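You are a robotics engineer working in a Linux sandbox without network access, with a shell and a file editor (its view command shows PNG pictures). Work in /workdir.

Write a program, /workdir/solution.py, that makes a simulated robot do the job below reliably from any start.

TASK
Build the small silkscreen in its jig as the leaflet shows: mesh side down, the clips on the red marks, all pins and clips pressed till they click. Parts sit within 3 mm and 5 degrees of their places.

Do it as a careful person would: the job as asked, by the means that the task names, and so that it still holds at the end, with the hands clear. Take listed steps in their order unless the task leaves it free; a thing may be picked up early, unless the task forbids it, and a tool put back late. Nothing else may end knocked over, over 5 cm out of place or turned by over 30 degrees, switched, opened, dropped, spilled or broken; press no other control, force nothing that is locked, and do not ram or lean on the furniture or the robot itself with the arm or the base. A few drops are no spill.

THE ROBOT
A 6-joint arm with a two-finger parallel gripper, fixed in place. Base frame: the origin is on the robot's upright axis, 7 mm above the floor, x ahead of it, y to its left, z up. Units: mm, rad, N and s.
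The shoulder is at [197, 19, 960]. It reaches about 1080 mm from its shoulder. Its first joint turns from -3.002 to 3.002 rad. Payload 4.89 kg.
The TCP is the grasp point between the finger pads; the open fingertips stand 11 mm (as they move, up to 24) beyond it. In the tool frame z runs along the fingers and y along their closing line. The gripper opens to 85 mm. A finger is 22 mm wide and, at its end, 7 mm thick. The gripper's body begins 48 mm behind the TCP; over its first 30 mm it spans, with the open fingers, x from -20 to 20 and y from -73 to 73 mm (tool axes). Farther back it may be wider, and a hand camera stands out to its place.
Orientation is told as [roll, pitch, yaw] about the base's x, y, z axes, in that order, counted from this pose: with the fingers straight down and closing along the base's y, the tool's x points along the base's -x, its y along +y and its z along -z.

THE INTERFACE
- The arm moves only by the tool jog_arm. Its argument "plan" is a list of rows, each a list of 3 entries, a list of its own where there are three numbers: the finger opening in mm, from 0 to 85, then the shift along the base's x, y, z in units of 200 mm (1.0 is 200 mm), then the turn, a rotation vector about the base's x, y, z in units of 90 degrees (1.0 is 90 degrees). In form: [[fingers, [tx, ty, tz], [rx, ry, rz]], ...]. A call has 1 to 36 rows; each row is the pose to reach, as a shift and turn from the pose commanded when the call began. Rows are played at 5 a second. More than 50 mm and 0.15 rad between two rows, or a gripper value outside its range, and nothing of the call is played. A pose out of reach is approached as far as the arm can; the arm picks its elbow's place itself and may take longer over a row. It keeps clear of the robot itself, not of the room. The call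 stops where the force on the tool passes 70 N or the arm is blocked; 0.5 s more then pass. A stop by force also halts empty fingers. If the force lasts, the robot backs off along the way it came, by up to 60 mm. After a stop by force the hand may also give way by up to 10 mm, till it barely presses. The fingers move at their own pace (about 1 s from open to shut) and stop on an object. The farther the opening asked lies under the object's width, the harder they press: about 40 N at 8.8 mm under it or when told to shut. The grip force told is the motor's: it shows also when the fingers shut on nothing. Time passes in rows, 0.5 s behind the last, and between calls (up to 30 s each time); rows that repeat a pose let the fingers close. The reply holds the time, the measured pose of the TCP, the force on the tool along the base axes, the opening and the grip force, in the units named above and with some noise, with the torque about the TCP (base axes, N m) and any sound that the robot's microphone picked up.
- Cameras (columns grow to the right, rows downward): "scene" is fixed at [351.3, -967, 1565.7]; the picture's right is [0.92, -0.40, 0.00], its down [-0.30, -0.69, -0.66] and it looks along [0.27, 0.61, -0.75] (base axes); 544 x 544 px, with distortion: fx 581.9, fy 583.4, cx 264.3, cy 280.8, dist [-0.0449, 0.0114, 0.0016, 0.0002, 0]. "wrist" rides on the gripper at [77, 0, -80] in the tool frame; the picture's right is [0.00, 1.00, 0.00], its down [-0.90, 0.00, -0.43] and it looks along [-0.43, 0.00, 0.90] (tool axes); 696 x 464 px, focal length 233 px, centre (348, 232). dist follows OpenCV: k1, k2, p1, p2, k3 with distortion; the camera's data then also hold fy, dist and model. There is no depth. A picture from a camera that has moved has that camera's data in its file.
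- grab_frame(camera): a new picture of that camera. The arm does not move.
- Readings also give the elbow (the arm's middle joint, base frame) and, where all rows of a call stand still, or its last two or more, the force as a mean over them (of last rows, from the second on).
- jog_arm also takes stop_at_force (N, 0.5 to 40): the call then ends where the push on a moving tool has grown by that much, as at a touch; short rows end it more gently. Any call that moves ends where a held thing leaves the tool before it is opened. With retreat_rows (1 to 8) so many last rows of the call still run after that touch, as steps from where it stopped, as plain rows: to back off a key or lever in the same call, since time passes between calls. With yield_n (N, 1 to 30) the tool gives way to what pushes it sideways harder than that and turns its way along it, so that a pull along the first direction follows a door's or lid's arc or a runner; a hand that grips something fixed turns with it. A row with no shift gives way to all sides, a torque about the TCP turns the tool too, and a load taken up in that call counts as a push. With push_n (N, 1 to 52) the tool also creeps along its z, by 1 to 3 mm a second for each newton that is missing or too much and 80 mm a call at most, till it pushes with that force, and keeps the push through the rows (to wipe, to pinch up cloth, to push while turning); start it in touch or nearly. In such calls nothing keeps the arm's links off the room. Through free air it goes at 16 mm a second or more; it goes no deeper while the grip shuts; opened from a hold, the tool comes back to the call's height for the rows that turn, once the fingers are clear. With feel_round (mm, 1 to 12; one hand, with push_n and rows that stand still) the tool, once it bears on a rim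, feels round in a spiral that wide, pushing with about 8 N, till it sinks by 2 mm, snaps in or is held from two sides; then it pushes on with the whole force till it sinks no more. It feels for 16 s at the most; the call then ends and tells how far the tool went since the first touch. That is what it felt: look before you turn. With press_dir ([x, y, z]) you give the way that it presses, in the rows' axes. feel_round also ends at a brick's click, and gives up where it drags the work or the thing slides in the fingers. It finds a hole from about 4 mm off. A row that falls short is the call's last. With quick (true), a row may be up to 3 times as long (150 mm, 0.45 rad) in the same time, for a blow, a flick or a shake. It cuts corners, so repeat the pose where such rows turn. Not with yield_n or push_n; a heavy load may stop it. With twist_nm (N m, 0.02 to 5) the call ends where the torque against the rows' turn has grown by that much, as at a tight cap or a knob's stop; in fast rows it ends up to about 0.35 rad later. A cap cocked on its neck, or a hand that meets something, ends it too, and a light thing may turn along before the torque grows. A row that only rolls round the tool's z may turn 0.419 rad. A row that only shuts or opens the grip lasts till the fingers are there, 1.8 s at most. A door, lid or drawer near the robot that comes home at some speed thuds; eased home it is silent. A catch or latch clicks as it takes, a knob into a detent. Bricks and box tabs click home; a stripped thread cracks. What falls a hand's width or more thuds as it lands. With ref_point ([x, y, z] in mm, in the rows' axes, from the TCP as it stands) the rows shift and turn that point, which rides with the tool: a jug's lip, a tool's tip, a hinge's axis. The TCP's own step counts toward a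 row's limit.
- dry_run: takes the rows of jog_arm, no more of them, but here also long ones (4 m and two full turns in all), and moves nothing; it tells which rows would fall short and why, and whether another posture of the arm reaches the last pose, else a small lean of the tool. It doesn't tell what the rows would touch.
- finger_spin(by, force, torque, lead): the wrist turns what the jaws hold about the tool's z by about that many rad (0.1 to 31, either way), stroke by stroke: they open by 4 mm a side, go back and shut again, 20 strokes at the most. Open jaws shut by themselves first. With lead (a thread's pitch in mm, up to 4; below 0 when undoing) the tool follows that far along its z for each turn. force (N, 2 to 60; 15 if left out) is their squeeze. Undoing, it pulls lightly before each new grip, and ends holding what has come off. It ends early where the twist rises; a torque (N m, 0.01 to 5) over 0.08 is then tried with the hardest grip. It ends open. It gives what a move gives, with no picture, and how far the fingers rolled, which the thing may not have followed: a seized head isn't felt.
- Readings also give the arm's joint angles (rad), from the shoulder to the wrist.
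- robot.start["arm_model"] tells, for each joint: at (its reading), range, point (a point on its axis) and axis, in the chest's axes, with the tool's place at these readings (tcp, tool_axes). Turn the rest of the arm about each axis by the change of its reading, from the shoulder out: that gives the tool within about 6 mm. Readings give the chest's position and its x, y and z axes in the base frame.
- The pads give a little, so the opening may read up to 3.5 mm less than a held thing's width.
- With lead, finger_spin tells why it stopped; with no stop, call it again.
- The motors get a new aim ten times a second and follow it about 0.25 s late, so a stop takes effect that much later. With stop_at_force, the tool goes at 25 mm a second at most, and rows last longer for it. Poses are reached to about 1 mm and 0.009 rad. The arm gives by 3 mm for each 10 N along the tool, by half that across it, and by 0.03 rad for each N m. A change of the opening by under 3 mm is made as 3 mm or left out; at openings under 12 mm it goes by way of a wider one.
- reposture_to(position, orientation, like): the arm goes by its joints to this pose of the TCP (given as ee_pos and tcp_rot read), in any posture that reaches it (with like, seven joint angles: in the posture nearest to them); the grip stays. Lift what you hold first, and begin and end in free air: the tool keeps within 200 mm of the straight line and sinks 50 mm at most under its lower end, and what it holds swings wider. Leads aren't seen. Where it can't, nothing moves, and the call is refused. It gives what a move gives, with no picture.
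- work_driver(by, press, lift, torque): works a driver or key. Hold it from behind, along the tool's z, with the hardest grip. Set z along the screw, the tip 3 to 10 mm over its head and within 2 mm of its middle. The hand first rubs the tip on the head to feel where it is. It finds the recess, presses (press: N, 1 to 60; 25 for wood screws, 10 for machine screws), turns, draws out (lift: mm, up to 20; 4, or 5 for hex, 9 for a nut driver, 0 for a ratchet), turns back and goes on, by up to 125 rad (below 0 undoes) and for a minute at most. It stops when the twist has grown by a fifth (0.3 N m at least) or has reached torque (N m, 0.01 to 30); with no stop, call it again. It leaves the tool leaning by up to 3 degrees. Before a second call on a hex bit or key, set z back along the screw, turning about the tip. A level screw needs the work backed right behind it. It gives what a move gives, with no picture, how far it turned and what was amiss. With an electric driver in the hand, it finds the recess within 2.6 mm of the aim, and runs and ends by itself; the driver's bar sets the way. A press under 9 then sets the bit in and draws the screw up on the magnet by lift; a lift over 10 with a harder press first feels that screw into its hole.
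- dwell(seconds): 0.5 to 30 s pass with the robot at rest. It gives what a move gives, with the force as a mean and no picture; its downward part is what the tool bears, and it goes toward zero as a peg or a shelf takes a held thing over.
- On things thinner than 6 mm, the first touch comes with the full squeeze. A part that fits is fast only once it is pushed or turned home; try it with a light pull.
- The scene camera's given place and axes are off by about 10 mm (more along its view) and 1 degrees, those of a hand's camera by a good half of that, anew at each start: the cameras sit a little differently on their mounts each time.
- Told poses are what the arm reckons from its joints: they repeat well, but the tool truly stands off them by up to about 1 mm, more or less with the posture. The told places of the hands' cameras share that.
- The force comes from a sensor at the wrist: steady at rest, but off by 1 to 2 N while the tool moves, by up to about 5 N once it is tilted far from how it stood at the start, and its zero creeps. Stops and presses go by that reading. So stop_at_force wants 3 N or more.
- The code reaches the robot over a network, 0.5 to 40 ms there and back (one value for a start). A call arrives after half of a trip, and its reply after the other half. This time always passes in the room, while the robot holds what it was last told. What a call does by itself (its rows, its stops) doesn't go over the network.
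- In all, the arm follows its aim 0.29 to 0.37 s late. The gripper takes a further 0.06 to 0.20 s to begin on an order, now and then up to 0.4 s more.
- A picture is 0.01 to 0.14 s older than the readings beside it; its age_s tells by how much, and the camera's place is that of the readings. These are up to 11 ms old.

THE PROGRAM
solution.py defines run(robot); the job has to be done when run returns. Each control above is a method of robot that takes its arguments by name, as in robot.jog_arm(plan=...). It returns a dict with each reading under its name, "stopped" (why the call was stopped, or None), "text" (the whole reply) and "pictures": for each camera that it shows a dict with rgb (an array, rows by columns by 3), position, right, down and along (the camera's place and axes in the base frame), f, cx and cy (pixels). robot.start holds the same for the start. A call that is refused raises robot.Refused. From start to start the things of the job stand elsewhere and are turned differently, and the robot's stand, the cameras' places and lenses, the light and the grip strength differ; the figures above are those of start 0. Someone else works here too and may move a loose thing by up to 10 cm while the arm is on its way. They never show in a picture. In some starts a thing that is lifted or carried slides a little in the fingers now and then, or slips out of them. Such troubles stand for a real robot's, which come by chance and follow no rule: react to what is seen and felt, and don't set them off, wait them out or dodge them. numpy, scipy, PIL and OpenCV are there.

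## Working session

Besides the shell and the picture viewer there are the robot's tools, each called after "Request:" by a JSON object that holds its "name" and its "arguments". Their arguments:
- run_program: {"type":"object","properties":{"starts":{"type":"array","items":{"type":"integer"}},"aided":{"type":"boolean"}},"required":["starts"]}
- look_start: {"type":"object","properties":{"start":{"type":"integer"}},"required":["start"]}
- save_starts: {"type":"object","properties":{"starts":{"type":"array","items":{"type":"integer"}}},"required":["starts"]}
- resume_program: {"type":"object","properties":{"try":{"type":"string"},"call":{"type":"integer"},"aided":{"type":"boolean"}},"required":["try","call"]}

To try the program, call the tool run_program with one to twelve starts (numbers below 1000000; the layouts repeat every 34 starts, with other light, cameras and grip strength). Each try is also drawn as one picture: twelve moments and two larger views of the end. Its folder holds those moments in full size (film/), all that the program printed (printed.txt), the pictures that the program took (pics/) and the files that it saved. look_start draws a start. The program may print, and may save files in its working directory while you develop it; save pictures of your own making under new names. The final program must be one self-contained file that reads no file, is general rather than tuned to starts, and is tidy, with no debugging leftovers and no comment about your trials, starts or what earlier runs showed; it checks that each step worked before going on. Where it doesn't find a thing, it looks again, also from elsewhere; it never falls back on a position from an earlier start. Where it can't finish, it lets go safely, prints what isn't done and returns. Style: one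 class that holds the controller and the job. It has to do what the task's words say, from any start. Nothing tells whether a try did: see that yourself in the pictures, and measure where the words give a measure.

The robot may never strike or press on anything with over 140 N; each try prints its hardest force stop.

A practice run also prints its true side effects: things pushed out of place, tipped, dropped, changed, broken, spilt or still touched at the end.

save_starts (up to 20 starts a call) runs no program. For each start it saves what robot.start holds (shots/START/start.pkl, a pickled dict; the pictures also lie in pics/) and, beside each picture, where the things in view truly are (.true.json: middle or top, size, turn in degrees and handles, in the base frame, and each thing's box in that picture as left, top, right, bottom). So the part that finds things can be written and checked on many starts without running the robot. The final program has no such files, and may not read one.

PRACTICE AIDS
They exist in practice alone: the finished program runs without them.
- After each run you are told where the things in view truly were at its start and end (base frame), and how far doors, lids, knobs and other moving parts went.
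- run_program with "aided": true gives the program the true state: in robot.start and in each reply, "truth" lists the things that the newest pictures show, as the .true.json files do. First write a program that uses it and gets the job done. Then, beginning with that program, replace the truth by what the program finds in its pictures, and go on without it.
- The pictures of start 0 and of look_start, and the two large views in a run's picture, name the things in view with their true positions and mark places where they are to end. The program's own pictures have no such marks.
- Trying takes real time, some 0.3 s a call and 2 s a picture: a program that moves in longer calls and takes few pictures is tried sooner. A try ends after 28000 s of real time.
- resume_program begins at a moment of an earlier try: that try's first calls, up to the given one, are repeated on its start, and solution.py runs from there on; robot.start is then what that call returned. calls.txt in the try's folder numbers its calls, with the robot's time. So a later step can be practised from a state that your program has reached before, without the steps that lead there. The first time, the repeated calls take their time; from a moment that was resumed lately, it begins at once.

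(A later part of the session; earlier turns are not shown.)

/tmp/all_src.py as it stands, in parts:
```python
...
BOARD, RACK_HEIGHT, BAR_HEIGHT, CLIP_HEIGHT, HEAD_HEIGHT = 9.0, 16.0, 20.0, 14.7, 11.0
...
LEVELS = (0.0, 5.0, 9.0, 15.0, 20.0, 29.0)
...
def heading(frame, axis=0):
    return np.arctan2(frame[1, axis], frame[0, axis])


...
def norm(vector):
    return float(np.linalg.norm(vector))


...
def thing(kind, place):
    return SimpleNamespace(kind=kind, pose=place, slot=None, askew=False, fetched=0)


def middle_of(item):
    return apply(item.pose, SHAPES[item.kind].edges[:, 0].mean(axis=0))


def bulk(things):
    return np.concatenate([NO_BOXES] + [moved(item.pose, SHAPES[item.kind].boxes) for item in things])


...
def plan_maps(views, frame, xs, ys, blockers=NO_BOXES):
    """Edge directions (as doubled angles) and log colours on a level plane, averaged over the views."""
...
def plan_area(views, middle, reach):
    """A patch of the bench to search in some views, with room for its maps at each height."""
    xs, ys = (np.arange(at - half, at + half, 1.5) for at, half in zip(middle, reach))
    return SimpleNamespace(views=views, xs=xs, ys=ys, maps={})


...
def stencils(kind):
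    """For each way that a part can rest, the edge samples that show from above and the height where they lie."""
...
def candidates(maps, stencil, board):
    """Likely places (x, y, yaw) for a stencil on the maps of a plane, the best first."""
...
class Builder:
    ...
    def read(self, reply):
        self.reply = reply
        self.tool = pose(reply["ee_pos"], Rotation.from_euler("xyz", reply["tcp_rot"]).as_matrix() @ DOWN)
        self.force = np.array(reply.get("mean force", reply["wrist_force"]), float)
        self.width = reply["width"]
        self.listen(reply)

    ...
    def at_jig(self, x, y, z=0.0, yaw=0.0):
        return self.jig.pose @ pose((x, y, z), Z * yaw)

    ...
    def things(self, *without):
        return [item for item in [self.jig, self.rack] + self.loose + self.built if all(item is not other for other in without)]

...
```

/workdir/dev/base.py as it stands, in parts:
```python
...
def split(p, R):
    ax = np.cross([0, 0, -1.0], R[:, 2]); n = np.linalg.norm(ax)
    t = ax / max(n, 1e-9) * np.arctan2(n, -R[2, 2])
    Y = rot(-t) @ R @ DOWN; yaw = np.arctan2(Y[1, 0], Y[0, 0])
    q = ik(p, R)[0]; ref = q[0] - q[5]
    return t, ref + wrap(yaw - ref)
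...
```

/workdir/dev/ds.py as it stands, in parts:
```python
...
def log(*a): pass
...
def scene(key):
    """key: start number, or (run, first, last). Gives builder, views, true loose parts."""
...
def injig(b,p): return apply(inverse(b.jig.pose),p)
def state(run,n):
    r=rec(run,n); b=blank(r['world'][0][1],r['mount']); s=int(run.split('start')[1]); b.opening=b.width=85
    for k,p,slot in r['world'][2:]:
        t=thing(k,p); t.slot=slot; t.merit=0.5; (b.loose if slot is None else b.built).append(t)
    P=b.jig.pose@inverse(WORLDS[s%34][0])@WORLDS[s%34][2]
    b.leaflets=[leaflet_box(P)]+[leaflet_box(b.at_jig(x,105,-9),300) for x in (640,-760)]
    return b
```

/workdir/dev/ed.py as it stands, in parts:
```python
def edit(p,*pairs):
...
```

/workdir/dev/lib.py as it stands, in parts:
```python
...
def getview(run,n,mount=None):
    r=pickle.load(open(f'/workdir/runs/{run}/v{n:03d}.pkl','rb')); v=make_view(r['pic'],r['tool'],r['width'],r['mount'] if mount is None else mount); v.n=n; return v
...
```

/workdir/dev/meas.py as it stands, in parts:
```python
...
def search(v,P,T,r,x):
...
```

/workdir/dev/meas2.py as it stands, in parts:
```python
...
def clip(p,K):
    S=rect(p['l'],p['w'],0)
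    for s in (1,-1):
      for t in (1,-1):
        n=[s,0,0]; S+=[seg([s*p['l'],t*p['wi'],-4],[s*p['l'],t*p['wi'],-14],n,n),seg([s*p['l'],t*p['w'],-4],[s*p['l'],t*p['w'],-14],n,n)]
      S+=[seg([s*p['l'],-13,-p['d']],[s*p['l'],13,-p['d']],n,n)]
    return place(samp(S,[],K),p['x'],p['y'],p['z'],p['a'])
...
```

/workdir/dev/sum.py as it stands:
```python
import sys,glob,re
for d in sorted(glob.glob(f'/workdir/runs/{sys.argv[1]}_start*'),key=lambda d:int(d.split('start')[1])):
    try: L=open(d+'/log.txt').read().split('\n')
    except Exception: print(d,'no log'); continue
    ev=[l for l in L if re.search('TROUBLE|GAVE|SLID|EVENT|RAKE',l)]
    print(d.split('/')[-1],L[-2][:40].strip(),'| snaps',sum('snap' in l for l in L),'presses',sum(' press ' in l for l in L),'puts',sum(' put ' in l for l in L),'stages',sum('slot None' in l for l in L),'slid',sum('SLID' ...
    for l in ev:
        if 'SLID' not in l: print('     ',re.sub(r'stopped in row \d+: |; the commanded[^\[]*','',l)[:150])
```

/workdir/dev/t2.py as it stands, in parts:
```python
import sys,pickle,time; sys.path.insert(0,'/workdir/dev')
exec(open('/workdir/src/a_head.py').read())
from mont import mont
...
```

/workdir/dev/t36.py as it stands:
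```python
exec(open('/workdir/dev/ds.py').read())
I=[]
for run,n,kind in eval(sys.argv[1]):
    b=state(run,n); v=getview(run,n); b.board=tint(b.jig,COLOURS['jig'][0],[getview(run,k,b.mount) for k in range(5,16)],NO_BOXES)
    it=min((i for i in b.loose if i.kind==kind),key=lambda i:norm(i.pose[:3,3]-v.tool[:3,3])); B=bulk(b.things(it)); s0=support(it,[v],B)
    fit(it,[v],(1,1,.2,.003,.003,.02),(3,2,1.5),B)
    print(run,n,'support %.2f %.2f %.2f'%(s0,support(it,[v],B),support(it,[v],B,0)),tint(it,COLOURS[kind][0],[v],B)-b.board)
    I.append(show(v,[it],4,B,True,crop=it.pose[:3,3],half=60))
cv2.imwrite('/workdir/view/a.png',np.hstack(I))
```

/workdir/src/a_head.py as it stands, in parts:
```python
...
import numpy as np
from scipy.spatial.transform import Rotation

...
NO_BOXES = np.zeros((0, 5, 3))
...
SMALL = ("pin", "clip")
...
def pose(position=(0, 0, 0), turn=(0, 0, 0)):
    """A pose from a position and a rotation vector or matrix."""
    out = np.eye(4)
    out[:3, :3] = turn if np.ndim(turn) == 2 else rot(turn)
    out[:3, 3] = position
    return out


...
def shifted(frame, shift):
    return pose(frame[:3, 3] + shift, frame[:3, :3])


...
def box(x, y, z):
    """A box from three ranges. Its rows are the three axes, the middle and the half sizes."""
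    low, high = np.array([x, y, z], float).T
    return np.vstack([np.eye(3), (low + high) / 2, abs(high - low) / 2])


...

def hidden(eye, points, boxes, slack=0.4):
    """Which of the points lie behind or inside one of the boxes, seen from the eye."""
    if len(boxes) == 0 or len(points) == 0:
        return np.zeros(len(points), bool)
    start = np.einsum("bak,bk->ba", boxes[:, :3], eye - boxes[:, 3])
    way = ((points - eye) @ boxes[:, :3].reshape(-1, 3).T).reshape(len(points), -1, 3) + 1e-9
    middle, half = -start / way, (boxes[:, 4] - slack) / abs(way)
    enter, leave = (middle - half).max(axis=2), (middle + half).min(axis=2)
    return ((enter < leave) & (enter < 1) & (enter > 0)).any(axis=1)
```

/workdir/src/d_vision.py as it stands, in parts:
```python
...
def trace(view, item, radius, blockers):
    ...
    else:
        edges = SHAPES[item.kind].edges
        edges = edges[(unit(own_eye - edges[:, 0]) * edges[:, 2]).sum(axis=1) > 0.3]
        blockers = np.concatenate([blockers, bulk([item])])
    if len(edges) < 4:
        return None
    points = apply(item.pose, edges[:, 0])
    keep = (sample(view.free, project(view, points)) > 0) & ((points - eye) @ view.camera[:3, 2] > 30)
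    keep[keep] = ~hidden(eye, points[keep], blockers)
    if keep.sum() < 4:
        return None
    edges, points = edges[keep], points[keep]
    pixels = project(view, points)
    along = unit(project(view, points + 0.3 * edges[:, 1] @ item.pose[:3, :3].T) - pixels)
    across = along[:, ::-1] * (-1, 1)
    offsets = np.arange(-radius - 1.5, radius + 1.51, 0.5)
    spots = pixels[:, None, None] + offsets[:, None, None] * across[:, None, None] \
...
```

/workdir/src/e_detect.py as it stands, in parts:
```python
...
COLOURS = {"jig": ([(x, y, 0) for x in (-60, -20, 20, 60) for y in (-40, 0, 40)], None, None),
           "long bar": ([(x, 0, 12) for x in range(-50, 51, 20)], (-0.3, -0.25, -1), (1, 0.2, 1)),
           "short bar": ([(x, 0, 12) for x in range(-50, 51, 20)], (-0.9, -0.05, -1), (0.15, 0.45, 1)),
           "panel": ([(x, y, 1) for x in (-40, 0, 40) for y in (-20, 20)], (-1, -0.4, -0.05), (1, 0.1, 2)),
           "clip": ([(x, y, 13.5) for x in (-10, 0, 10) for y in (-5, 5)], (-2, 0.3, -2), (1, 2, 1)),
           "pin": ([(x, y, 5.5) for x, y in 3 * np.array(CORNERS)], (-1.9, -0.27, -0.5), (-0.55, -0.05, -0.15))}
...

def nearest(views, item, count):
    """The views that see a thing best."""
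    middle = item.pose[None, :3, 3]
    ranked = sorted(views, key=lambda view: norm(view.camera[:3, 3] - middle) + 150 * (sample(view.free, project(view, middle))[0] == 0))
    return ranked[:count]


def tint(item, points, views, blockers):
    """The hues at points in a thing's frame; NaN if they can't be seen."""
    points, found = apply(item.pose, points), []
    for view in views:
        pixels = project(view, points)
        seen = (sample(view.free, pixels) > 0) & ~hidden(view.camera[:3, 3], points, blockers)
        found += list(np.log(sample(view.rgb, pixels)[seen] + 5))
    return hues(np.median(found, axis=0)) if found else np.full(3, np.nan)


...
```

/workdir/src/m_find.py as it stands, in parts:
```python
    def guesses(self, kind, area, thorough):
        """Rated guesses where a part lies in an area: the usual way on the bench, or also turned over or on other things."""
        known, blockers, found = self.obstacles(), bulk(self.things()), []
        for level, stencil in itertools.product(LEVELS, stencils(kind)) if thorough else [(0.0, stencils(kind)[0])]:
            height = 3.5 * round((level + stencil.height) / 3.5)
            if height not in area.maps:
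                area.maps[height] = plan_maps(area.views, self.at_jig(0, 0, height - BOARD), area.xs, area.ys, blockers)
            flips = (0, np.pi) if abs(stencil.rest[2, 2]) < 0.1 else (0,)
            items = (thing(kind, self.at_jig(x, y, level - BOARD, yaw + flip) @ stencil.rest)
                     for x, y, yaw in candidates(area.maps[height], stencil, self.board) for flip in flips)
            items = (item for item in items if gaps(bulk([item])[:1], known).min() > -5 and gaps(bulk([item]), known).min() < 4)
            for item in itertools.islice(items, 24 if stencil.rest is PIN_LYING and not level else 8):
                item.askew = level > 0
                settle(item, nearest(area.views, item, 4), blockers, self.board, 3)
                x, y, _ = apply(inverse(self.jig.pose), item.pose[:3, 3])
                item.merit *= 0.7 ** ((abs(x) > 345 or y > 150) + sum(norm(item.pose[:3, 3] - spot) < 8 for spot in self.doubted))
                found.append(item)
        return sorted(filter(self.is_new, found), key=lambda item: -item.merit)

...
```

Request:
{"name": "run_program", "arguments": {"starts": [108,118,119,120,121,122,123,124,125,126,127,129], "aided": true}}

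```text
start 108: the program ran to its end; ended at 672 s after 391 calls; force stops 0; side effects: none; picture: runs/030_start108/film.png
truly, at the start (base frame, mm): long frame bar middle [189.0, 569.0, 752.0], turned -92.0 degrees; short frame bar middle [365.0, 348.0, 752.0], turned -169.0 degrees; long frame bar middle [248.0, 576.0, 752.0], turned 91.0 degrees; short frame bar middle [248.0, 409.0, 752.0], turned -3.0 degrees; yellow mesh panel middle [700.0, 611.0, 753.0], turned 75.0 degrees; corner pin middle [598.0, 649.0, 749.0], turned 29.0 degrees; corner pin middle [632.0, 424.0, 750.0], turned 157.0 degrees; corner pin middle [307.0, 695.0, 749.0], turned 112.0 degrees; corner pin middle [296.0, 464.0, 749.0], turned -36.0 degrees; red frame clip middle [777.0, 461.0, 750.0], turned -155.0 degrees; red frame clip middle [316.0, 591.0, 750.0], turned 154.0 degrees; red frame clip middle [700.0, 393.0, 750.0], turned 141.0 degrees; red frame clip middle [571.0, 358.0, 750.0], turned 133.0 degrees; brass thumb nut middle [-65.0, 450.0, 750.0], turned 1.0 degrees; green pilot lens middle [-98.0, 521.0, 768.0], turned 1.0 degrees; framed glass middle [8.0, 661.0, 748.0], turned 91.0 degrees
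truly, at the end (base frame, mm): long frame bar middle [465.0, 503.0, 762.0], turned -179.0 degrees; short frame bar middle [370.0, 571.0, 761.0], turned -89.0 degrees; long frame bar middle [463.0, 641.0, 762.0], turned 1.0 degrees; short frame bar middle [558.0, 574.0, 761.0], turned -89.0 degrees; yellow mesh panel middle [464.0, 572.0, 762.0], turned 1.0 degrees; corner pin middle [559.0, 505.0, 768.0], turned -107.0 degrees; corner pin middle [369.0, 640.0, 768.0], turned 142.0 degrees; corner pin middle [371.0, 502.0, 768.0], turned -138.0 degrees; corner pin middle [557.0, 643.0, 768.0], turned 176.0 degrees; red frame clip middle [503.0, 638.0, 767.0], turned -179.0 degrees; red frame clip middle [505.0, 507.0, 767.0], turned -179.0 degrees; red frame clip middle [425.0, 505.0, 767.0], turned -179.0 degrees; red frame clip middle [423.0, 637.0, 767.0], turned -180.0 degrees; silkscreen leaflet middle [423.0, 860.0, 875.0], turned 6.0 degrees
The silkscreen is built.

start 118: the program ran to its end; ended at 699 s after 402 calls; force stops 0; side effects: none; picture: runs/030_start118/film.png
truly, at the start (base frame, mm): long frame bar middle [601.0, -362.0, 753.0], turned -7.0 degrees; short frame bar middle [473.0, -237.0, 753.0], turned 94.0 degrees; long frame bar middle [610.0, -298.0, 753.0], turned 0.0 degrees; short frame bar middle [591.0, -245.0, 753.0], turned -175.0 degrees; yellow mesh panel middle [549.0, -761.0, 754.0], turned 11.0 degrees; corner pin middle [394.0, -559.0, 750.0], turned -59.0 degrees; corner pin middle [535.0, -190.0, 751.0], turned 138.0 degrees; corner pin middle [393.0, -292.0, 750.0], turned 83.0 degrees; corner pin middle [573.0, -650.0, 750.0], turned -66.0 degrees; red frame clip middle [387.0, -710.0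, 751.0], turned -2.0 degrees; red frame clip middle [598.0, -659.0, 751.0], turned -77.0 degrees; red frame clip middle [695.0, -661.0, 751.0], turned -94.0 degrees; red frame clip middle [377.0, -775.0, 751.0], turned -178.0 degrees; brass thumb nut middle [480.0, 20.0, 751.0], turned -90.0 degrees; green pilot lens middle [552.0, 51.0, 769.0], turned -90.0 degrees; brass thumb nut middle [480.0, 76.0, 751.0], turned -90.0 degrees
truly, at the end (base frame, mm): long frame bar middle [524.0, -512.0, 763.0], turned -90.0 degrees; short frame bar middle [592.0, -607.0, 762.0], turned 180.0 degrees; long frame bar middle [662.0, -513.0, 763.0], turned -90.0 degrees; short frame bar middle [593.0, -418.0, 762.0], turned 180.0 degrees; yellow mesh panel middle [592.0, -512.0, 763.0], turned 90.0 degrees; corner pin middle [523.0, -606.0, 769.0], turned -140.0 degrees; corner pin middle [524.0, -418.0, 769.0], turned 61.0 degrees; corner pin middle [661.0, -607.0, 769.0], turned -179.0 degrees; corner pin middle [662.0, -419.0, 769.0], turned -97.0 degrees; red frame clip middle [526.0, -552.0, 768.0], turned 89.0 degrees; red frame clip middle [657.0, -552.0, 768.0], turned -90.0 degrees; red frame clip middle [658.0, -472.0, 768.0], turned -90.0 degrees; red frame clip middle [526.0, -472.0, 768.0], turned -90.0 degrees; silkscreen leaflet middle [853.0, -454.0, 876.0], turned -93.0 degrees; framed glass middle [690.0, -58.0, 749.0], turned 0.0 degrees
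The silkscreen is built.

start 119: the program ran to its end; ended at 715 s after 395 calls; force stops 0; side effects: none; picture: runs/030_start119/film.png
truly, at the start (base frame, mm): long frame bar middle [692.0, -367.0, 742.0], turned -4.0 degrees; short frame bar middle [461.0, -301.0, 742.0], turned -93.0 degrees; long frame bar middle [668.0, -316.0, 742.0], turned -1.0 degrees; short frame bar middle [723.0, -275.0, 742.0], turned 0.0 degrees; yellow mesh panel middle [715.0, -766.0, 742.0], turned -83.0 degrees; corner pin middle [724.0, -398.0, 739.0], turned -153.0 degrees; corner pin middle [517.0, -714.0, 740.0], turned -41.0 degrees; corner pin middle [525.0, -345.0, 739.0], turned 60.0 degrees; corner pin middle [546.0, -509.0, 739.0], turned 179.0 degrees; red frame clip middle [440.0, -505.0, 740.0], turned -111.0 degrees; red frame clip middle [582.0, -689.0, 740.0], turned -99.0 degrees; red frame clip middle [465.0, -781.0, 740.0], turned 124.0 degrees; red frame clip middle [531.0, -794.0, 740.0], turned -38.0 degrees
truly, at the end (base frame, mm): long frame bar middle [601.0, -538.0, 751.0], turned -92.0 degrees; short frame bar middle [673.0, -446.0, 751.0], turned -2.0 degrees; long frame bar middle [739.0, -542.0, 751.0], turned 88.0 degrees; short frame bar middle [667.0, -634.0, 751.0], turned -2.0 degrees; yellow mesh panel middle [670.0, -539.0, 751.0], turned -92.0 degrees; corner pin middle [736.0, -636.0, 758.0], turned -7.0 degrees; corner pin middle [598.0, -632.0, 758.0], turned -118.0 degrees; corner pin middle [604.0, -444.0, 758.0], turned 134.0 degrees; corner pin middle [742.0, -448.0, 758.0], turned 42.0 degrees; red frame clip middle [735.0, -581.0, 757.0], turned -92.0 degrees; red frame clip middle [737.0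, -501.0, 757.0], turned -92.0 degrees; red frame clip middle [606.0, -498.0, 757.0], turned 88.0 degrees; red frame clip middle [604.0, -578.0, 757.0], turned -92.0 degrees; silkscreen leaflet middle [928.0, -555.0, 865.0], turned -98.0 degrees; worn rubber middle [667.0, -931.0, 737.0], turned -2.0 degrees
The silkscreen is built.

start 120: the program ran to its end; ended at 778 s after 435 calls; force stops 0; side effects: none; picture: runs/030_start120/film.png
truly, at the start (base frame, mm): long frame bar middle [674.0, -391.0, 749.0], turned -5.0 degrees; short frame bar middle [477.0, -271.0, 749.0], turned -79.0 degrees; long frame bar middle [797.0, -269.0, 749.0], turned 25.0 degrees; short frame bar middle [543.0, -338.0, 749.0], turned -92.0 degrees; yellow mesh panel middle [641.0, -797.0, 749.0], turned 64.0 degrees; corner pin middle [627.0, -288.0, 746.0], turned -55.0 degrees; corner pin middle [504.0, -711.0, 747.0], turned 176.0 degrees; corner pin middle [770.0, -617.0, 750.0], turned -16.0 degrees; corner pin middle [460.0, -410.0, 746.0], turned -55.0 degrees; red frame clip middle [550.0, -572.0, 747.0], turned -170.0 degrees; red frame clip middle [475.0, -827.0, 747.0], turned -91.0 degrees; red frame clip middle [547.0, -652.0, 747.0], turned 96.0 degrees; red frame clip middle [447.0, -720.0, 747.0], turned 38.0 degrees; brass thumb nut middle [589.0, -14.0, 747.0], turned -94.0 degrees; brass thumb nut middle [592.0, 42.0, 747.0], turned -94.0 degrees; green pilot lens middle [663.0, 12.0, 765.0], turned -94.0 degrees
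truly, at the end (base frame, mm): long frame bar middle [739.0, -557.0, 758.0], turned -94.0 degrees; short frame bar middle [676.0, -458.0, 758.0], turned -3.0 degrees; long frame bar middle [601.0, -549.0, 758.0], turned -94.0 degrees; short frame bar middle [665.0, -647.0, 758.0], turned -3.0 degrees; yellow mesh panel middle [670.0, -552.0, 758.0], turned 86.0 degrees; corner pin middle [607.0, -455.0, 765.0], turned 145.0 degrees; corner pin middle [596.0, -642.0, 765.0], turned -130.0 degrees; corner pin middle [733.0, -650.0, 765.0], turned 156.0 degrees; corner pin middle [745.0, -463.0, 765.0], turned 41.0 degrees; red frame clip middle [738.0, -516.0, 764.0], turned -94.0 degrees; red frame clip middle [733.0, -596.0, 764.0], turned -94.0 degrees; red frame clip middle [602.0, -588.0, 764.0], turned -93.0 degrees; red frame clip middle [607.0, -508.0, 764.0], turned -94.0 degrees; silkscreen leaflet middle [915.0, -592.0, 872.0], turned -92.0 degrees; worn rubber middle [657.0, -943.0, 744.0], turned -4.0 degrees
The silkscreen is built.

start 121: the program ran to its end; ended at 850 s after 558 calls; force stops 0; side effects: none; picture: runs/030_start121/film.png
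truly, at the start (base frame, mm): long frame bar middle [623.0, -475.0, 741.0], turned -5.0 degrees; short frame bar middle [424.0, -402.0, 741.0], turned -86.0 degrees; long frame bar middle [628.0, -410.0, 741.0], turned -1.0 degrees; short frame bar middle [472.0, -413.0, 741.0], turned -93.0 degrees; yellow mesh panel middle [593.0, -862.0, 741.0], turned -71.0 degrees; corner pin middle [473.0, -850.0, 738.0], turned 20.0 degrees; corner pin middle [395.0, -861.0, 739.0], turned -122.0 degrees; corner pin middle [636.0, -322.0, 738.0], turned 90.0 degrees; corner pin middle [400.0, -580.0, 738.0], turned 32.0 degrees; red frame clip middle [479.0, -769.0, 738.0], turned -180.0 degrees; red frame clip middle [489.0, -700.0, 738.0], turned 13.0 degrees; red frame clip middle [409.0, -922.0, 738.0], turned 65.0 degrees; red frame clip middle [398.0, -771.0, 738.0], turned -174.0 degrees
truly, at the end (base frame, mm): long frame bar middle [547.0, -625.0, 750.0], turned -91.0 degrees; short frame bar middle [614.0, -721.0, 750.0], turned 179.0 degrees; long frame bar middle [685.0, -628.0, 750.0], turned -91.0 degrees; short frame bar middle [618.0, -533.0, 750.0], turned 179.0 degrees; yellow mesh panel middle [591.0, -801.0, 761.0], turned -84.0 degrees; corner pin middle [549.0, -531.0, 756.0], turned 138.0 degrees; corner pin middle [687.0, -534.0, 756.0], turned 35.0 degrees; corner pin middle [683.0, -722.0, 756.0], turned 87.0 degrees; corner pin middle [545.0, -719.0, 756.0], turned -151.0 degrees; red frame clip middle [479.0, -769.0, 738.0], turned -180.0 degrees; red frame clip middle [489.0, -700.0, 738.0], turned 13.0 degrees; red frame clip middle [409.0, -922.0, 738.0], turned 65.0 degrees; red frame clip middle [398.0, -771.0, 738.0], turned -174.0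 degrees; silkscreen leaflet middle [882.0, -661.0, 863.0], turned -103.0 degrees; worn rubber middle [618.0, -1018.0, 735.0], turned -1.0 degrees
Not done: panel, clip, clip, clip, clip still to be fitted (a panel wasn't found).

start 122: the program ran to its end; ended at 935 s after 509 calls; force stops 0; side effects: none; picture: runs/030_start122/film.png
truly, at the start (base frame, mm): long frame bar middle [391.0, -418.0, 745.0], turned -81.0 degrees; short frame bar middle [574.0, -262.0, 745.0], turned 128.0 degrees; long frame bar middle [498.0, -482.0, 745.0], turned -84.0 degrees; short frame bar middle [439.0, -279.0, 745.0], turned 95.0 degrees; yellow mesh panel middle [640.0, -732.0, 745.0], turned 3.0 degrees; corner pin middle [551.0, -667.0, 743.0], turned -43.0 degrees; corner pin middle [660.0, -648.0, 746.0], turned -134.0 degrees; corner pin middle [472.0, -698.0, 742.0], turned 132.0 degrees; corner pin middle [518.0, -779.0, 742.0], turned -116.0 degrees; red frame clip middle [430.0, -772.0, 742.0], turned 38.0 degrees; red frame clip middle [410.0, -683.0, 742.0], turned 96.0 degrees; red frame clip middle [572.0, -825.0, 742.0], turned 95.0 degrees; red frame clip middle [396.0, -595.0, 742.0], turned -115.0 degrees
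truly, at the end (base frame, mm): long frame bar middle [546.0, -525.0, 754.0], turned -87.0 degrees; short frame bar middle [620.0, -615.0, 754.0], turned -177.0 degrees; long frame bar middle [684.0, -517.0, 754.0], turned -87.0 degrees; short frame bar middle [610.0, -427.0, 754.0], turned -177.0 degrees; yellow mesh panel middle [615.0, -521.0, 754.0], turned -87.0 degrees; corner pin middle [541.0, -431.0, 760.0], turned -158.0 degrees; corner pin middle [689.0, -611.0, 760.0], turned -172.0 degrees; corner pin middle [551.0, -618.0, 760.0], turned -141.0 degrees; corner pin middle [679.0, -423.0, 760.0], turned 54.0 degrees; red frame clip middle [679.0, -477.0, 760.0], turned 94.0 degrees; red frame clip middle [552.0, -565.0, 760.0], turned 93.0 degrees; red frame clip middle [683.0, -557.0, 760.0], turned 94.0 degrees; red frame clip middle [548.0, -485.0, 760.0], turned 93.0 degrees; silkscreen leaflet middle [844.0, -456.0, 868.0], turned -90.0 degrees
The silkscreen is built.

start 123: the program ran to its end; ended at 914 s after 541 calls; force stops 1, the hardest at 70 N; side effects: none; picture: runs/030_start123/film.png
truly, at the start (base frame, mm): long frame bar middle [671.0, -339.0, 755.0], turned 1.0 degrees; short frame bar middle [454.0, -292.0, 755.0], turned -96.0 degrees; long frame bar middle [676.0, -251.0, 755.0], turned 12.0 degrees; short frame bar middle [541.0, -264.0, 755.0], turned -94.0 degrees; yellow mesh panel middle [667.0, -726.0, 755.0], turned -5.0 degrees; corner pin middle [491.0, -647.0, 752.0], turned 106.0 degrees; corner pin middle [549.0, -440.0, 753.0], turned -179.0 degrees; corner pin middle [427.0, -748.0, 752.0], turned 72.0 degrees; corner pin middle [444.0, -417.0, 752.0], turned -81.0 degrees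; red frame clip middle [425.0, -499.0, 752.0], turned -135.0 degrees; red frame clip middle [590.0, -823.0, 752.0], turned 69.0 degrees; red frame clip middle [536.0, -696.0, 752.0], turned 176.0 degrees; red frame clip middle [536.0, -621.0, 752.0], turned 180.0 degrees
truly, at the end (base frame, mm): long frame bar middle [725.0, -517.0, 764.0], turned -95.0 degrees; short frame bar middle [666.0, -417.0, 764.0], turned -5.0 degrees; long frame bar middle [588.0, -504.0, 764.0], turned -95.0 degrees; short frame bar middle [648.0, -604.0, 764.0], turned -5.0 degrees; yellow mesh panel middle [656.0, -510.0, 764.0], turned -95.0 degrees; corner pin middle [716.0, -611.0, 770.0], turned 169.0 degrees; corner pin middle [734.0, -423.0, 770.0], turned 135.0 degrees; corner pin middle [579.0, -598.0, 770.0], turned -149.0 degrees; corner pin middle [597.0, -411.0, 770.0], turned 130.0 degrees; red frame clip middle [587.0, -544.0, 769.0], turned 85.0 degrees; red frame clip middle [595.0, -465.0, 769.0], turned 84.0 degrees; red frame clip middle [718.0, -556.0, 769.0], turned -95.0 degrees; red frame clip middle [725.0, -477.0, 769.0], turned -95.0 degrees; silkscreen leaflet middle [921.0, -568.0, 877.0], turned -87.0 degrees
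The silkscreen is built.

start 124: the program ran to its end; ended at 721 s after 416 calls; force stops 0; side effects: none; picture: runs/030_start124/film.png
truly, at the start (base frame, mm): long frame bar middle [741.0, -471.0, 744.0], turned -53.0 degrees; short frame bar middle [586.0, -227.0, 744.0], turned -128.0 degrees; long frame bar middle [771.0, -266.0, 744.0], turned -145.0 degrees; short frame bar middle [630.0, -278.0, 744.0], turned -150.0 degrees; yellow mesh panel middle [454.0, -666.0, 744.0], turned -44.0 degrees; corner pin middle [498.0, -303.0, 741.0], turned 75.0 degrees; corner pin middle [354.0, -470.0, 742.0], turned 123.0 degrees; corner pin middle [305.0, -696.0, 741.0], turned -78.0 degrees; corner pin middle [570.0, -395.0, 742.0], turned 94.0 degrees; red frame clip middle [366.0, -555.0, 742.0], turned -134.0 degrees; red frame clip middle [432.0, -400.0, 742.0], turned -138.0 degrees; red frame clip middle [263.0, -625.0, 742.0], turned 51.0 degrees; red frame clip middle [411.0, -807.0, 742.0], turned 45.0 degrees
truly, at the end (base frame, mm): long frame bar middle [541.0, -492.0, 753.0], turned -134.0 degrees; short frame bar middle [526.0, -608.0, 753.0], turned 136.0 degrees; long frame bar middle [641.0, -587.0, 753.0], turned 46.0 degrees; short frame bar middle [655.0, -472.0, 753.0], turned 137.0 degrees; yellow mesh panel middle [591.0, -540.0, 753.0], turned -134.0 degrees; corner pin middle [605.0, -424.0, 760.0], turned 100.0 degrees; corner pin middle [476.0, -560.0, 760.0], turned 172.0 degrees; corner pin middle [706.0, -520.0, 760.0], turned 96.0 degrees; corner pin middle [576.0, -655.0, 760.0], turned -71.0 degrees; red frame clip middle [571.0, -466.0, 759.0], turned 46.0 degrees; red frame clip middle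 [516.0, -524.0, 759.0], turned 47.0 degrees; red frame clip middle [611.0, -614.0, 759.0], turned 46.0 degrees; red frame clip middle [666.0, -556.0, 759.0], turned 46.0 degrees; silkscreen leaflet middle [697.0, -805.0, 867.0], turned -146.0 degrees; worn rubber middle [329.0, -831.0, 739.0], turned -44.0 degrees
The silkscreen is built.

start 125: the program ran to its end; ended at 930 s after 553 calls; force stops 0; side effects: none; picture: runs/030_start125/film.png
truly, at the start (base frame, mm): long frame bar middle [291.0, 571.0, 747.0], turned 90.0 degrees; short frame bar middle [224.0, 385.0, 747.0], turned 4.0 degrees; long frame bar middle [242.0, 533.0, 747.0], turned 85.0 degrees; short frame bar middle [185.0, 566.0, 747.0], turned 91.0 degrees; yellow mesh panel middle [650.0, 605.0, 747.0], turned 87.0 degrees; corner pin middle [322.0, 523.0, 744.0], turned 156.0 degrees; corner pin middle [448.0, 368.0, 745.0], turned 143.0 degrees; corner pin middle [368.0, 674.0, 744.0], turned -35.0 degrees; corner pin middle [346.0, 411.0, 744.0], turned -111.0 degrees; red frame clip middle [713.0, 464.0, 745.0], turned 136.0 degrees; red frame clip middle [746.0, 534.0, 745.0], turned -156.0 degrees; red frame clip middle [598.0, 481.0, 745.0], turned 27.0 degrees; red frame clip middle [673.0, 354.0, 745.0], turned -45.0 degrees; silkscreen leaflet middle [417.0, 849.0, 870.0], turned -3.0 degrees
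truly, at the end (base frame, mm): long frame bar middle [456.0, 635.0, 756.0], turned 0.0 degrees; short frame bar middle [550.0, 567.0, 756.0], turned 90.0 degrees; long frame bar middle [457.0, 497.0, 756.0], turned 0.0 degrees; short frame bar middle [362.0, 565.0, 756.0], turned 90.0 degrees; yellow mesh panel middle [456.0, 565.0, 756.0], turned 0.0 degrees; corner pin middle [362.0, 634.0, 763.0], turned 161.0 degrees; corner pin middle [551.0, 498.0, 763.0], turned 86.0 degrees; corner pin middle [363.0, 496.0, 763.0], turned -153.0 degrees; corner pin middle [550.0, 636.0, 763.0], turned -153.0 degrees; red frame clip middle [496.0, 631.0, 762.0], turned -179.0 degrees; red frame clip middle [416.0, 631.0, 762.0], turned 0.0 degrees; red frame clip middle [497.0, 500.0, 762.0], turned 0.0 degrees; red frame clip middle [417.0, 499.0, 762.0], turned 0.0 degrees; silkscreen leaflet middle [417.0, 849.0, 870.0], turned -3.0 degrees; framed glass middle [0.0, 657.0, 743.0], turned 90.0 degrees
The silkscreen is built.

start 126: the program ran to its end; ended at 658 s after 374 calls; force stops 0; side effects: none; picture: runs/030_start126/film.png
truly, at the start (base frame, mm): long frame bar middle [220.0, 593.0, 758.0], turned 103.0 degrees; short frame bar middle [115.0, 345.0, 758.0], turned 35.0 degrees; long frame bar middle [157.0, 595.0, 758.0], turned -81.0 degrees; short frame bar middle [174.0, 441.0, 758.0], turned 1.0 degrees; yellow mesh panel middle [598.0, 636.0, 758.0], turned 91.0 degrees; corner pin middle [610.0, 513.0, 755.0], turned 29.0 degrees; corner pin middle [486.0, 382.0, 756.0], turned -50.0 degrees; corner pin middle [564.0, 432.0, 755.0], turned 0.0 degrees; corner pin middle [625.0, 409.0, 755.0], turned 146.0 degrees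; red frame clip middle [670.0, 500.0, 756.0], turned 52.0 degrees; red frame clip middle [524.0, 493.0, 756.0], turned 96.0 degrees; red frame clip middle [406.0, 390.0, 756.0], turned 54.0 degrees; red frame clip middle [685.0, 409.0, 756.0], turned 178.0 degrees
truly, at the end (base frame, mm): long frame bar middle [382.0, 670.0, 767.0], turned 6.0 degrees; short frame bar middle [482.0, 611.0, 767.0], turned -84.0 degrees; long frame bar middle [396.0, 533.0, 767.0], turned -174.0 degrees; short frame bar middle [295.0, 593.0, 767.0], turned -84.0 degrees; yellow mesh panel middle [389.0, 601.0, 767.0], turned -175.0 degrees; corner pin middle [302.0, 524.0, 774.0], turned -84.0 degrees; corner pin middle [489.0, 542.0, 774.0], turned -31.0 degrees; corner pin middle [289.0, 661.0, 774.0], turned 141.0 degrees; corner pin middle [476.0, 679.0, 774.0], turned -88.0 degrees; red frame clip middle [355.0, 532.0, 773.0], turned -175.0 degrees; red frame clip middle [423.0, 671.0, 773.0], turned 5.0 degrees; red frame clip middle [435.0, 540.0, 773.0], turned 6.0 degrees; red frame clip middle [343.0, 663.0, 773.0], turned -174.0 degrees; silkscreen leaflet middle [479.0, 876.0, 881.0], turned -8.0 degrees; worn rubber middle [777.0, 650.0, 753.0], turned 96.0 degrees
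The silkscreen is built.

start 127: the program ran to its end; ended at 770 s after 439 calls; force stops 0; side effects: none; picture: runs/030_start127/film.png
truly, at the start (base frame, mm): long frame bar middle [643.0, -246.0, 747.0], turned -4.0 degrees; short frame bar middle [433.0, -198.0, 747.0], turned -100.0 degrees; long frame bar middle [646.0, -188.0, 747.0], turned 3.0 degrees; short frame bar middle [495.0, -176.0, 747.0], turned -90.0 degrees; yellow mesh panel middle [633.0, -594.0, 747.0], turned 180.0 degrees; corner pin middle [662.0, -128.0, 744.0], turned -3.0 degrees; corner pin middle [496.0, -544.0, 745.0], turned 169.0 degrees; corner pin middle [508.0, -370.0, 744.0], turned 86.0 degrees; corner pin middle [431.0, -365.0, 744.0], turned 16.0 degrees; red frame clip middle [472.0, -727.0, 744.0], turned 87.0 degrees; red frame clip middle [440.0, -570.0, 744.0], turned -152.0 degrees; red frame clip middle [447.0, -517.0, 744.0], turned 93.0 degrees; red frame clip middle [545.0, -705.0, 744.0], turned 110.0 degrees; brass thumb nut middle [509.0, 121.0, 744.0], turned -87.0 degrees; green pilot lens middle [580.0, 155.0, 762.0], turned -87.0 degrees; brass thumb nut middle [507.0, 177.0, 744.0], turned -87.0 degrees
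truly, at the end (base frame, mm): long frame bar middle [718.0, -402.0, 756.0], turned -87.0 degrees; short frame bar middle [653.0, -499.0, 756.0], turned -177.0 degrees; long frame bar middle [580.0, -408.0, 756.0], turned 93.0 degrees; short frame bar middle [645.0, -311.0, 756.0], turned -177.0 degrees; yellow mesh panel middle [649.0, -404.0, 756.0], turned -88.0 degrees; corner pin middle [714.0, -308.0, 762.0], turned 66.0 degrees; corner pin middle [585.0, -502.0, 762.0], turned -141.0 degrees; corner pin middle [722.0, -495.0, 762.0], turned 74.0 degrees; corner pin middle [576.0, -314.0, 762.0], turned 138.0 degrees; red frame clip middle [585.0, -447.0, 761.0], turned 92.0 degrees; red frame clip middle [716.0, -441.0, 761.0], turned -87.0 degrees; red frame clip middle [713.0, -361.0, 761.0], turned 92.0 degrees; red frame clip middle [582.0, -367.0, 761.0], turned 93.0 degrees; silkscreen leaflet middle [901.0, -491.0, 869.0], turned -88.0 degrees; worn rubber middle [677.0, -795.0, 741.0], turned 3.0 degrees
The silkscreen is built.

start 129: the program ran to its end; ended at 707 s after 409 calls; force stops 0; side effects: none; picture: runs/030_start129/film.png
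truly, at the start (base frame, mm): long frame bar middle [697.0, -241.0, 751.0], turned -1.0 degrees; short frame bar middle [468.0, -195.0, 751.0], turned -84.0 degrees; long frame bar middle [685.0, -198.0, 751.0], turned 3.0 degrees; short frame bar middle [552.0, -105.0, 751.0], turned 130.0 degrees; yellow mesh panel middle [713.0, -660.0, 751.0], turned 0.0 degrees; corner pin middle [530.0, -619.0, 747.0], turned 142.0 degrees; corner pin middle [707.0, -288.0, 752.0], turned 81.0 degrees; corner pin middle [800.0, -593.0, 749.0], turned -84.0 degrees; corner pin middle [476.0, -665.0, 747.0], turned -154.0 degrees; red frame clip middle [488.0, -562.0, 748.0], turned 28.0 degrees; red frame clip middle [473.0, -455.0, 748.0], turned 175.0 degrees; red frame clip middle [553.0, -708.0, 748.0], turned -175.0 degrees; red frame clip middle [451.0, -321.0, 748.0], turned 80.0 degrees; green pilot lens middle [620.0, 145.0, 766.0], turned -87.0 degrees; red fuse carrier middle [618.0, 185.0, 762.0], turned -87.0 degrees; brass thumb nut middle [547.0, 167.0, 748.0], turned -87.0 degrees
truly, at the end (base frame, mm): long frame bar middle [757.0, -412.0, 760.0], turned -87.0 degrees; short frame bar middle [684.0, -321.0, 760.0], turned 3.0 degrees; long frame bar middle [619.0, -419.0, 760.0], turned -87.0 degrees; short frame bar middle [693.0, -509.0, 760.0], turned -177.0 degrees; yellow mesh panel middle [687.0, -415.0, 760.0], turned 93.0 degrees; corner pin middle [615.0, -325.0, 766.0], turned -127.0 degrees; corner pin middle [624.0, -513.0, 766.0], turned -165.0 degrees; corner pin middle [752.0, -319.0, 766.0], turned -7.0 degrees; corner pin middle [761.0, -506.0, 767.0], turned 93.0 degrees; red frame clip middle [620.0, -379.0, 765.0], turned 92.0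 degrees; red frame clip middle [624.0, -458.0, 765.0], turned 93.0 degrees; red frame clip middle [755.0, -452.0, 765.0], turned 93.0 degrees; red frame clip middle [751.0, -372.0, 765.0], turned 93.0 degrees; silkscreen leaflet middle [968.0, -398.0, 873.0], turned -96.0 degrees; framed glass middle [763.0, 43.0, 747.0], turned 3.0 degrees
The silkscreen is built.
```

```bash
cd /workdir && python dev/sum.py 030; grep -n -A60 "inspect panel" runs/030_start121/log.txt | cut -c1-220 | head -60
```

```text
030_start108 672 DONE | snaps 8 presses 8 puts 14 stages 1 slid 0
030_start118 699 DONE | snaps 8 presses 8 puts 14 stages 1 slid 0
030_start119 715 DONE | snaps 8 presses 8 puts 14 stages 1 slid 0
030_start120 778 DONE | snaps 8 presses 8 puts 16 stages 3 slid 1
030_start121 850 GAVE UP | snaps 4 presses 4 puts 9 stages 1 slid 0
       158 TROUBLE stopped on the way the held thing left the tool[-134.99  -52.66   49.22]
       555 TROUBLE stopped on the way the held thing left the tool[ 60.54 -61.45  91.62]
       603 TROUBLE a panel isn't where it was None [ -0.01 -50.25 122.02]
       636 TROUBLE a panel wasn't found None [ 57.66  63.02 158.32]
       675 TROUBLE a panel wasn't found None [ 53.5   75.23 157.52]
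       714 TROUBLE a panel wasn't found None [ 69.    70.56 157.52]
       753 TROUBLE a panel wasn't found None [ 73.84  31.46 157.42]
       794 TROUBLE a panel wasn't found None [ 65.15  72.88 157.52]
       833 TROUBLE a panel wasn't found None [ 65.39  33.77 157.42]
       850 GAVE UP
030_start122 934 DONE | snaps 8 presses 8 puts 16 stages 3 slid 2
       460 TROUBLE a pin can't be reached None [122.88  55.77  62.42]
       822 TROUBLE a clip isn't where it was None [  47.05 -215.4    60.92]
030_start123 914 DONE | snaps 9 presses 8 puts 16 stages 3 slid 0
       510   EVENT the force on the tool passed its limit at 70 N (the readings are from af heard: snap [-0.8  0.8  1.5]
       640 TROUBLE a clip isn't where it was None [288.35 -41.41  56.62]
       729 TROUBLE a clip was moved None [  10.42 -231.06   56.92]
       811 TROUBLE a clip isn't where it was None [288.11 -42.03  56.02]
030_start124 720 DONE | snaps 8 presses 8 puts 15 stages 2 slid 0
030_start125 930 DONE | snaps 8 presses 8 puts 16 stages 4 slid 1
       151 TROUBLE a short bar was moved None [-270.23    3.04   59.22]
       325 TROUBLE stopped on the way the held thing left the tool[-264.07   58.3    45.12]
030_start126 658 DONE | snaps 8 presses 8 puts 13 stages 0 slid 0
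030_start127 770 DONE | snaps 8 presses 8 puts 14 stages 1 slid 0
       120 TROUBLE a long bar was moved None [-216.89    7.58   60.42]
030_start129 707 DONE | snaps 8 presses 8 puts 16 stages 2 slid 0
81: 545 inspect panel [89, 90] merit 0.90 tilt 0.2 [235.63 -18.42  -8.11] T [-0.1  0.4 -0.9] tilt 0/0
82- 545   way cost 2.5 slot 0 lean 23/23 cam high 22 22
83- 548   hover 91 [-0.08  0.18 -0.01] support 0.90
84- 552   shut short 0.4 5.9 42.8
85- 555 TROUBLE stopped on the way stopped in row 6: the held thing left the tool; the commanded pose is now the measured one [ 60.54 -61.45  91.62]
86- 582 found cl 0.73 cl 0.66 cl 0.64 cl 0.58 pa 0.39 missing [] 92 106
87: 603 inspect panel [107, 108] merit 0.39 tilt 0.4 [ 0.02 -0.04  2.87] T [ -25.5 -173.8    8.1] tilt 14/0
88- 603   round merit 0.39 tilt 0.4 [ 0.02 -0.04  2.87] T [ -25.5 -173.8    8.1] tilt 14/0
89- 603 TROUBLE a panel isn't where it was None [ -0.01 -50.25 122.02]
90- 636 found cl 0.75 cl 0.71 cl 0.70 cl 0.69 missing ['panel'] 109 123
91- 636 TROUBLE a panel wasn't found None [ 57.66  63.02 158.32]
92- 675 found cl 0.77 cl 0.71 cl 0.71 cl 0.67 missing ['panel'] 124 138
93- 675 TROUBLE a panel wasn't found None [ 53.5   75.23 157.52]
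94- 714 found cl 0.74 cl 0.71 cl 0.68 cl 0.65 missing ['panel'] 139 153
95- 714 TROUBLE a panel wasn't found None [ 69.    70.56 157.52]
96- 753 found cl 0.76 cl 0.74 cl 0.70 cl 0.68 missing ['panel'] 154 168
97- 753 TROUBLE a panel wasn't found None [ 73.84  31.46 157.42]
98- 794 found cl 0.72 cl 0.72 cl 0.69 cl 0.68 missing ['panel'] 169 183
99- 794 TROUBLE a panel wasn't found None [ 65.15  72.88 157.52]
100- 833 found cl 0.75 cl 0.73 cl 0.72 cl 0.70 missing ['panel'] 184 198
101- 833 TROUBLE a panel wasn't found None [ 65.39  33.77 157.42]
102- 850 GAVE UP
```

View /workdir/runs/030_start121/film.png

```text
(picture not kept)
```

```bash
cd /workdir && cat > dev/t39.py <<'EOF'
exec(open('/workdir/dev/ds.py').read())
for key in [('030_start121',92,106),('030_start121',109,123),('030_start121',124,138)]:
    b,S,T=scene(key)
    t=[x for x in T if x[0]=='panel'][0]; print(key,injig(b,t[1]),t[2]['tilt'],{k:v for k,v in t[2].items() if k in('turn','yaw','size')}, np.degrees(heading(b.jig.pose)))
    area=plan_area(S,(20,-35),(420,260)); st=stencils('panel')[0]; bl=bulk(b.things())
    ims=[]
    for level in LEVELS:
        m=plan_maps(S,b.at_jig(0,0,level+st.height-BOARD),area.xs,area.ys,bl)
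        c=candidates(m,st,b.board)
        print(level,[(round(x),round(y),round(np.degrees(w))) for x,y,w in c[:5]])
        if level in(5,15,29): ims.append(np.hstack([np.clip(np.exp(m.colours)[::-1,250:,::-1],0,255),np.dstack([np.linalg.norm(m.edges,axis=2)[::-1,250:]*255]*3)]))
cv2.imwrite('/workdir/view/a.png',np.vstack(ims).astype(np.uint8))
EOF
timeout 500 python dev/t39.py
```

```text
('030_start121', 92, 106) [174.316 -21.895  21.017] 14 {'size': [164.0, 114.0, 20.0], 'yaw': -84.0} -91.2328099862812
0.0 [(174, -19, 6), (-1, -1, 0), (156, -16, 2), (155, -8, 178), (-58, -19, 90)]
5.0 [(172, -16, 2), (-4, -1, 0), (-4, -22, 0), (-28, -4, 2), (-55, -20, 88)]
9.0 [(-1, 0, 0), (170, -18, 2), (-1, -22, 0), (32, -2, 90), (-1, 23, 0)]
15.0 [(164, -20, 2), (4, -2, 0), (4, -24, 0), (30, -4, 90), (4, 18, 0)]
20.0 [(166, -22, 2), (5, -6, 0), (184, -22, 2), (5, -26, 0), (29, -7, 90)]
29.0 [(166, -28, 176), (180, -20, 6), (11, -8, 0), (11, -28, 0), (34, -10, 90)]
('030_start121', 109, 123) [174.316 -21.895  21.017] 14 {'size': [164.0, 114.0, 20.0], 'yaw': -84.0} -91.2328099862812
0.0 [(174, -20, 6), (-2, -1, 0), (156, -19, 4), (190, -16, 4), (-2, 34, 0)]
5.0 [(172, -19, 4), (-2, -1, 0), (-2, -22, 0), (-2, 30, 0), (-31, -1, 0)]
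9.0 [(-1, -1, 0), (170, -19, 4), (-1, -22, 0), (-1, 23, 0), (-30, -1, 0)]
15.0 [(-1, -2, 0), (162, -20, 2), (190, -19, 4), (-1, -22, 0), (-1, 20, 0)]
20.0 [(166, -22, 2), (4, -6, 0), (185, -20, 4), (4, -26, 0), (23, -7, 90)]
29.0 [(158, -24, 6), (173, -25, 2), (4, -7, 0), (4, -26, 0), (28, -8, 90)]
('030_start121', 124, 138) [174.316 -21.895  21.017] 14 {'size': [164.0, 114.0, 20.0], 'yaw': -84.0} -91.2328099862812
0.0 [(174, -19, 6), (-2, 0, 0), (156, -16, 2), (-4, 32, 0), (-32, 0, 0)]
5.0 [(172, -20, 6), (-4, -1, 0), (155, -18, 2), (-4, 30, 0), (-30, -1, 0)]
9.0 [(-1, 0, 0), (168, -18, 2), (-1, 23, 0), (-30, 0, 0), (32, 4, 90)]
15.0 [(164, -20, 2), (-2, -1, 0), (-2, 20, 0), (30, 0, 90), (-25, -4, 0)]
20.0 [(161, -24, 4), (5, -2, 0), (180, -22, 2), (4, 23, 0), (5, -31, 0)]
29.0 [(155, -25, 4), (11, -6, 0), (-10, 18, 0), (44, -7, 90), (23, -25, 90)]
```

View /workdir/view/a.png

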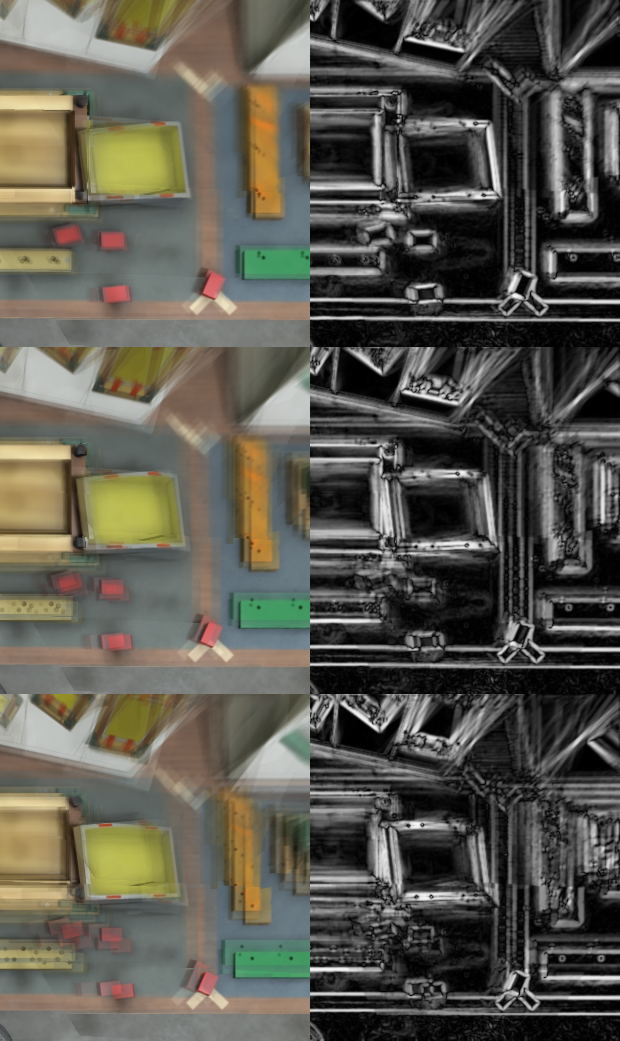

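```bash
cd /workdir && python - <<'EOF'
exec(open('/workdir/dev/ed.py').read())
edit('a_head.py',
('from scipy.spatial.transform','from scipy.optimize import linprog\nfrom scipy.spatial.transform'),
('''def hidden(eye, points, boxes, slack=0.4):
    """Which of the points lie behind or inside one of the boxes, seen from the eye."""
    if len(boxes) == 0 or len(points) == 0:
        return np.zeros(len(points), bool)
''','''def first_hit(eye, points, boxes, slack=0.4):
    """At what share of the way from the eye to each point the line of sight first meets a box."""
    if len(boxes) == 0 or len(points) == 0:
        return np.full(len(points), np.inf)
'''),
('''    return ((enter < leave) & (enter < 1) & (enter > 0)).any(axis=1)
''','''    return np.where((enter < leave) & (enter > 0), enter, np.inf).min(axis=1)
'''))
edit('d_vision.py',('~hidden(eye, points[keep], blockers)','first_hit(eye, points[keep], blockers) >= 1'))
edit('e_detect.py',('~hidden(view.camera[:3, 3], points, blockers)','(first_hit(view.camera[:3, 3], points, blockers) >= 1)'),
('''def nearest(views''','''def dropped(item, obstacles):
    """A level part once it has sunk onto the obstacles, tilted as they make it."""
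    middle, points, height = middle_of(item), [], 1e5
    for *axes, centre, half in bulk([item]):
        points += list(centre + np.array(list(itertools.product(*[np.linspace(-h, h, int(h / 3) + 2) for h in half]))) @ axes)
    points = np.array(points)
    rise = np.maximum((1 - first_hit(middle + height * Z, points, obstacles)) * height, -100)
    rows = np.c_[(points - middle)[:, :2], np.ones(len(points))]
    slope_x, slope_y, lift = linprog(Z, -rows, -rise, bounds=[(-0.6, 0.6), (-0.6, 0.6), (None, None)]).x
    return thing(item.kind, pose(middle + lift * Z, np.arctan((slope_y, -slope_x, 0))) @ shifted(item.pose, -middle))


def nearest(views'''))
edit('m_find.py',
('''            items = (item for item in items if gaps''','''            if thorough and kind not in SMALL:
                items = (dropped(item, known) for item in items)
            items = (item for item in items if gaps'''),
('item.askew = level > 0','item.askew = level > 0 or norm(item.pose[2, :3] - stencil.rest[2, :3]) > 0.03'))
EOF
grep -n "hidden" src/*.py dev/lib.py dev/ds.py dev/t36.py dev/v1.py
timeout 550 python dev/t18.py "[('030_start121',92,106),('030_start121',109,123),('030_start121',124,138),('030_start121',139,153)]"
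cat > dev/t40.py <<'EOF'
exec(open('/workdir/dev/ds.py').read())
def job(f):
    run=f.split('/')[-2]; out=[]
    L=open(f).read().split('\n')
    for i,l in enumerate(L):
        if 'inspect panel' in l:
            n=int(re.search(r'\[(\d+),',l).group(1))
            try:
                b=state(run,n+2); b.board=tint(b.jig,COLOURS['jig'][0],[getview(run,k) for k in range(5,16)],NO_BOXES)
                it=[o for o in b.loose if o.kind=='panel'][0]
            except Exception as e: continue
            V=[getview(run,n),getview(run,n+1)]
            a=tint(it,COLOURS['panel'][0],V,NO_BOXES)-b.board
            s=[x for x in L[i:] if 'sits' in x]
            m=int(re.search(r'\[(\d+),',s[0]).group(1)) if s else None
            c=tint(thing('panel',b.jig.pose),COLOURS['panel'][0],[getview(run,m),getview(run,m+1)],NO_BOXES)-b.board if s else np.full(3,np.nan)
            e=tint(thing('panel',b.jig.pose),COLOURS['panel'][0],[getview(run,n-1),getview(run,n-2)],bulk(b.built))-b.board
            return np.r_[a,c,e]
with Pool(2) as p: R=np.array([r for r in p.map(job,sorted(glob.glob('/workdir/runs/02[89]_*/log.txt')+glob.glob('/workdir/runs/030_*/log.txt'))) if r is not None])
print(len(R)); print(np.nanmin(R,0)); print(np.nanmedian(R,0)); print(np.nanmax(R,0))
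EOF
timeout 500 python dev/t40.py
```

```text
('030_start121', 92, 106) 16s pa .87/.23 cl .58/.13
('030_start121', 109, 123) 15s pa .38/.26 cl .69/.15 [panel e3.5 m0.38 t14/14 [171. -19.  13.]]
('030_start121', 124, 138) 15s pa .86/.23 cl .67/.16
('030_start121', 139, 153) 15s pa .00/.27 cl .65/.16 [panel e6.2 m0.53 t14/14 [171. -16.  12.]]
35
[-0.232 -0.177  0.088 -0.547 -0.18   0.087 -0.376 -0.04  -0.156]
[ 0.078 -0.086  0.4    0.026 -0.089  0.424  0.02  -0.005 -0.091]
[0.32  0.024 0.741 0.264 0.017 0.829 0.149 0.042 0.062]
```

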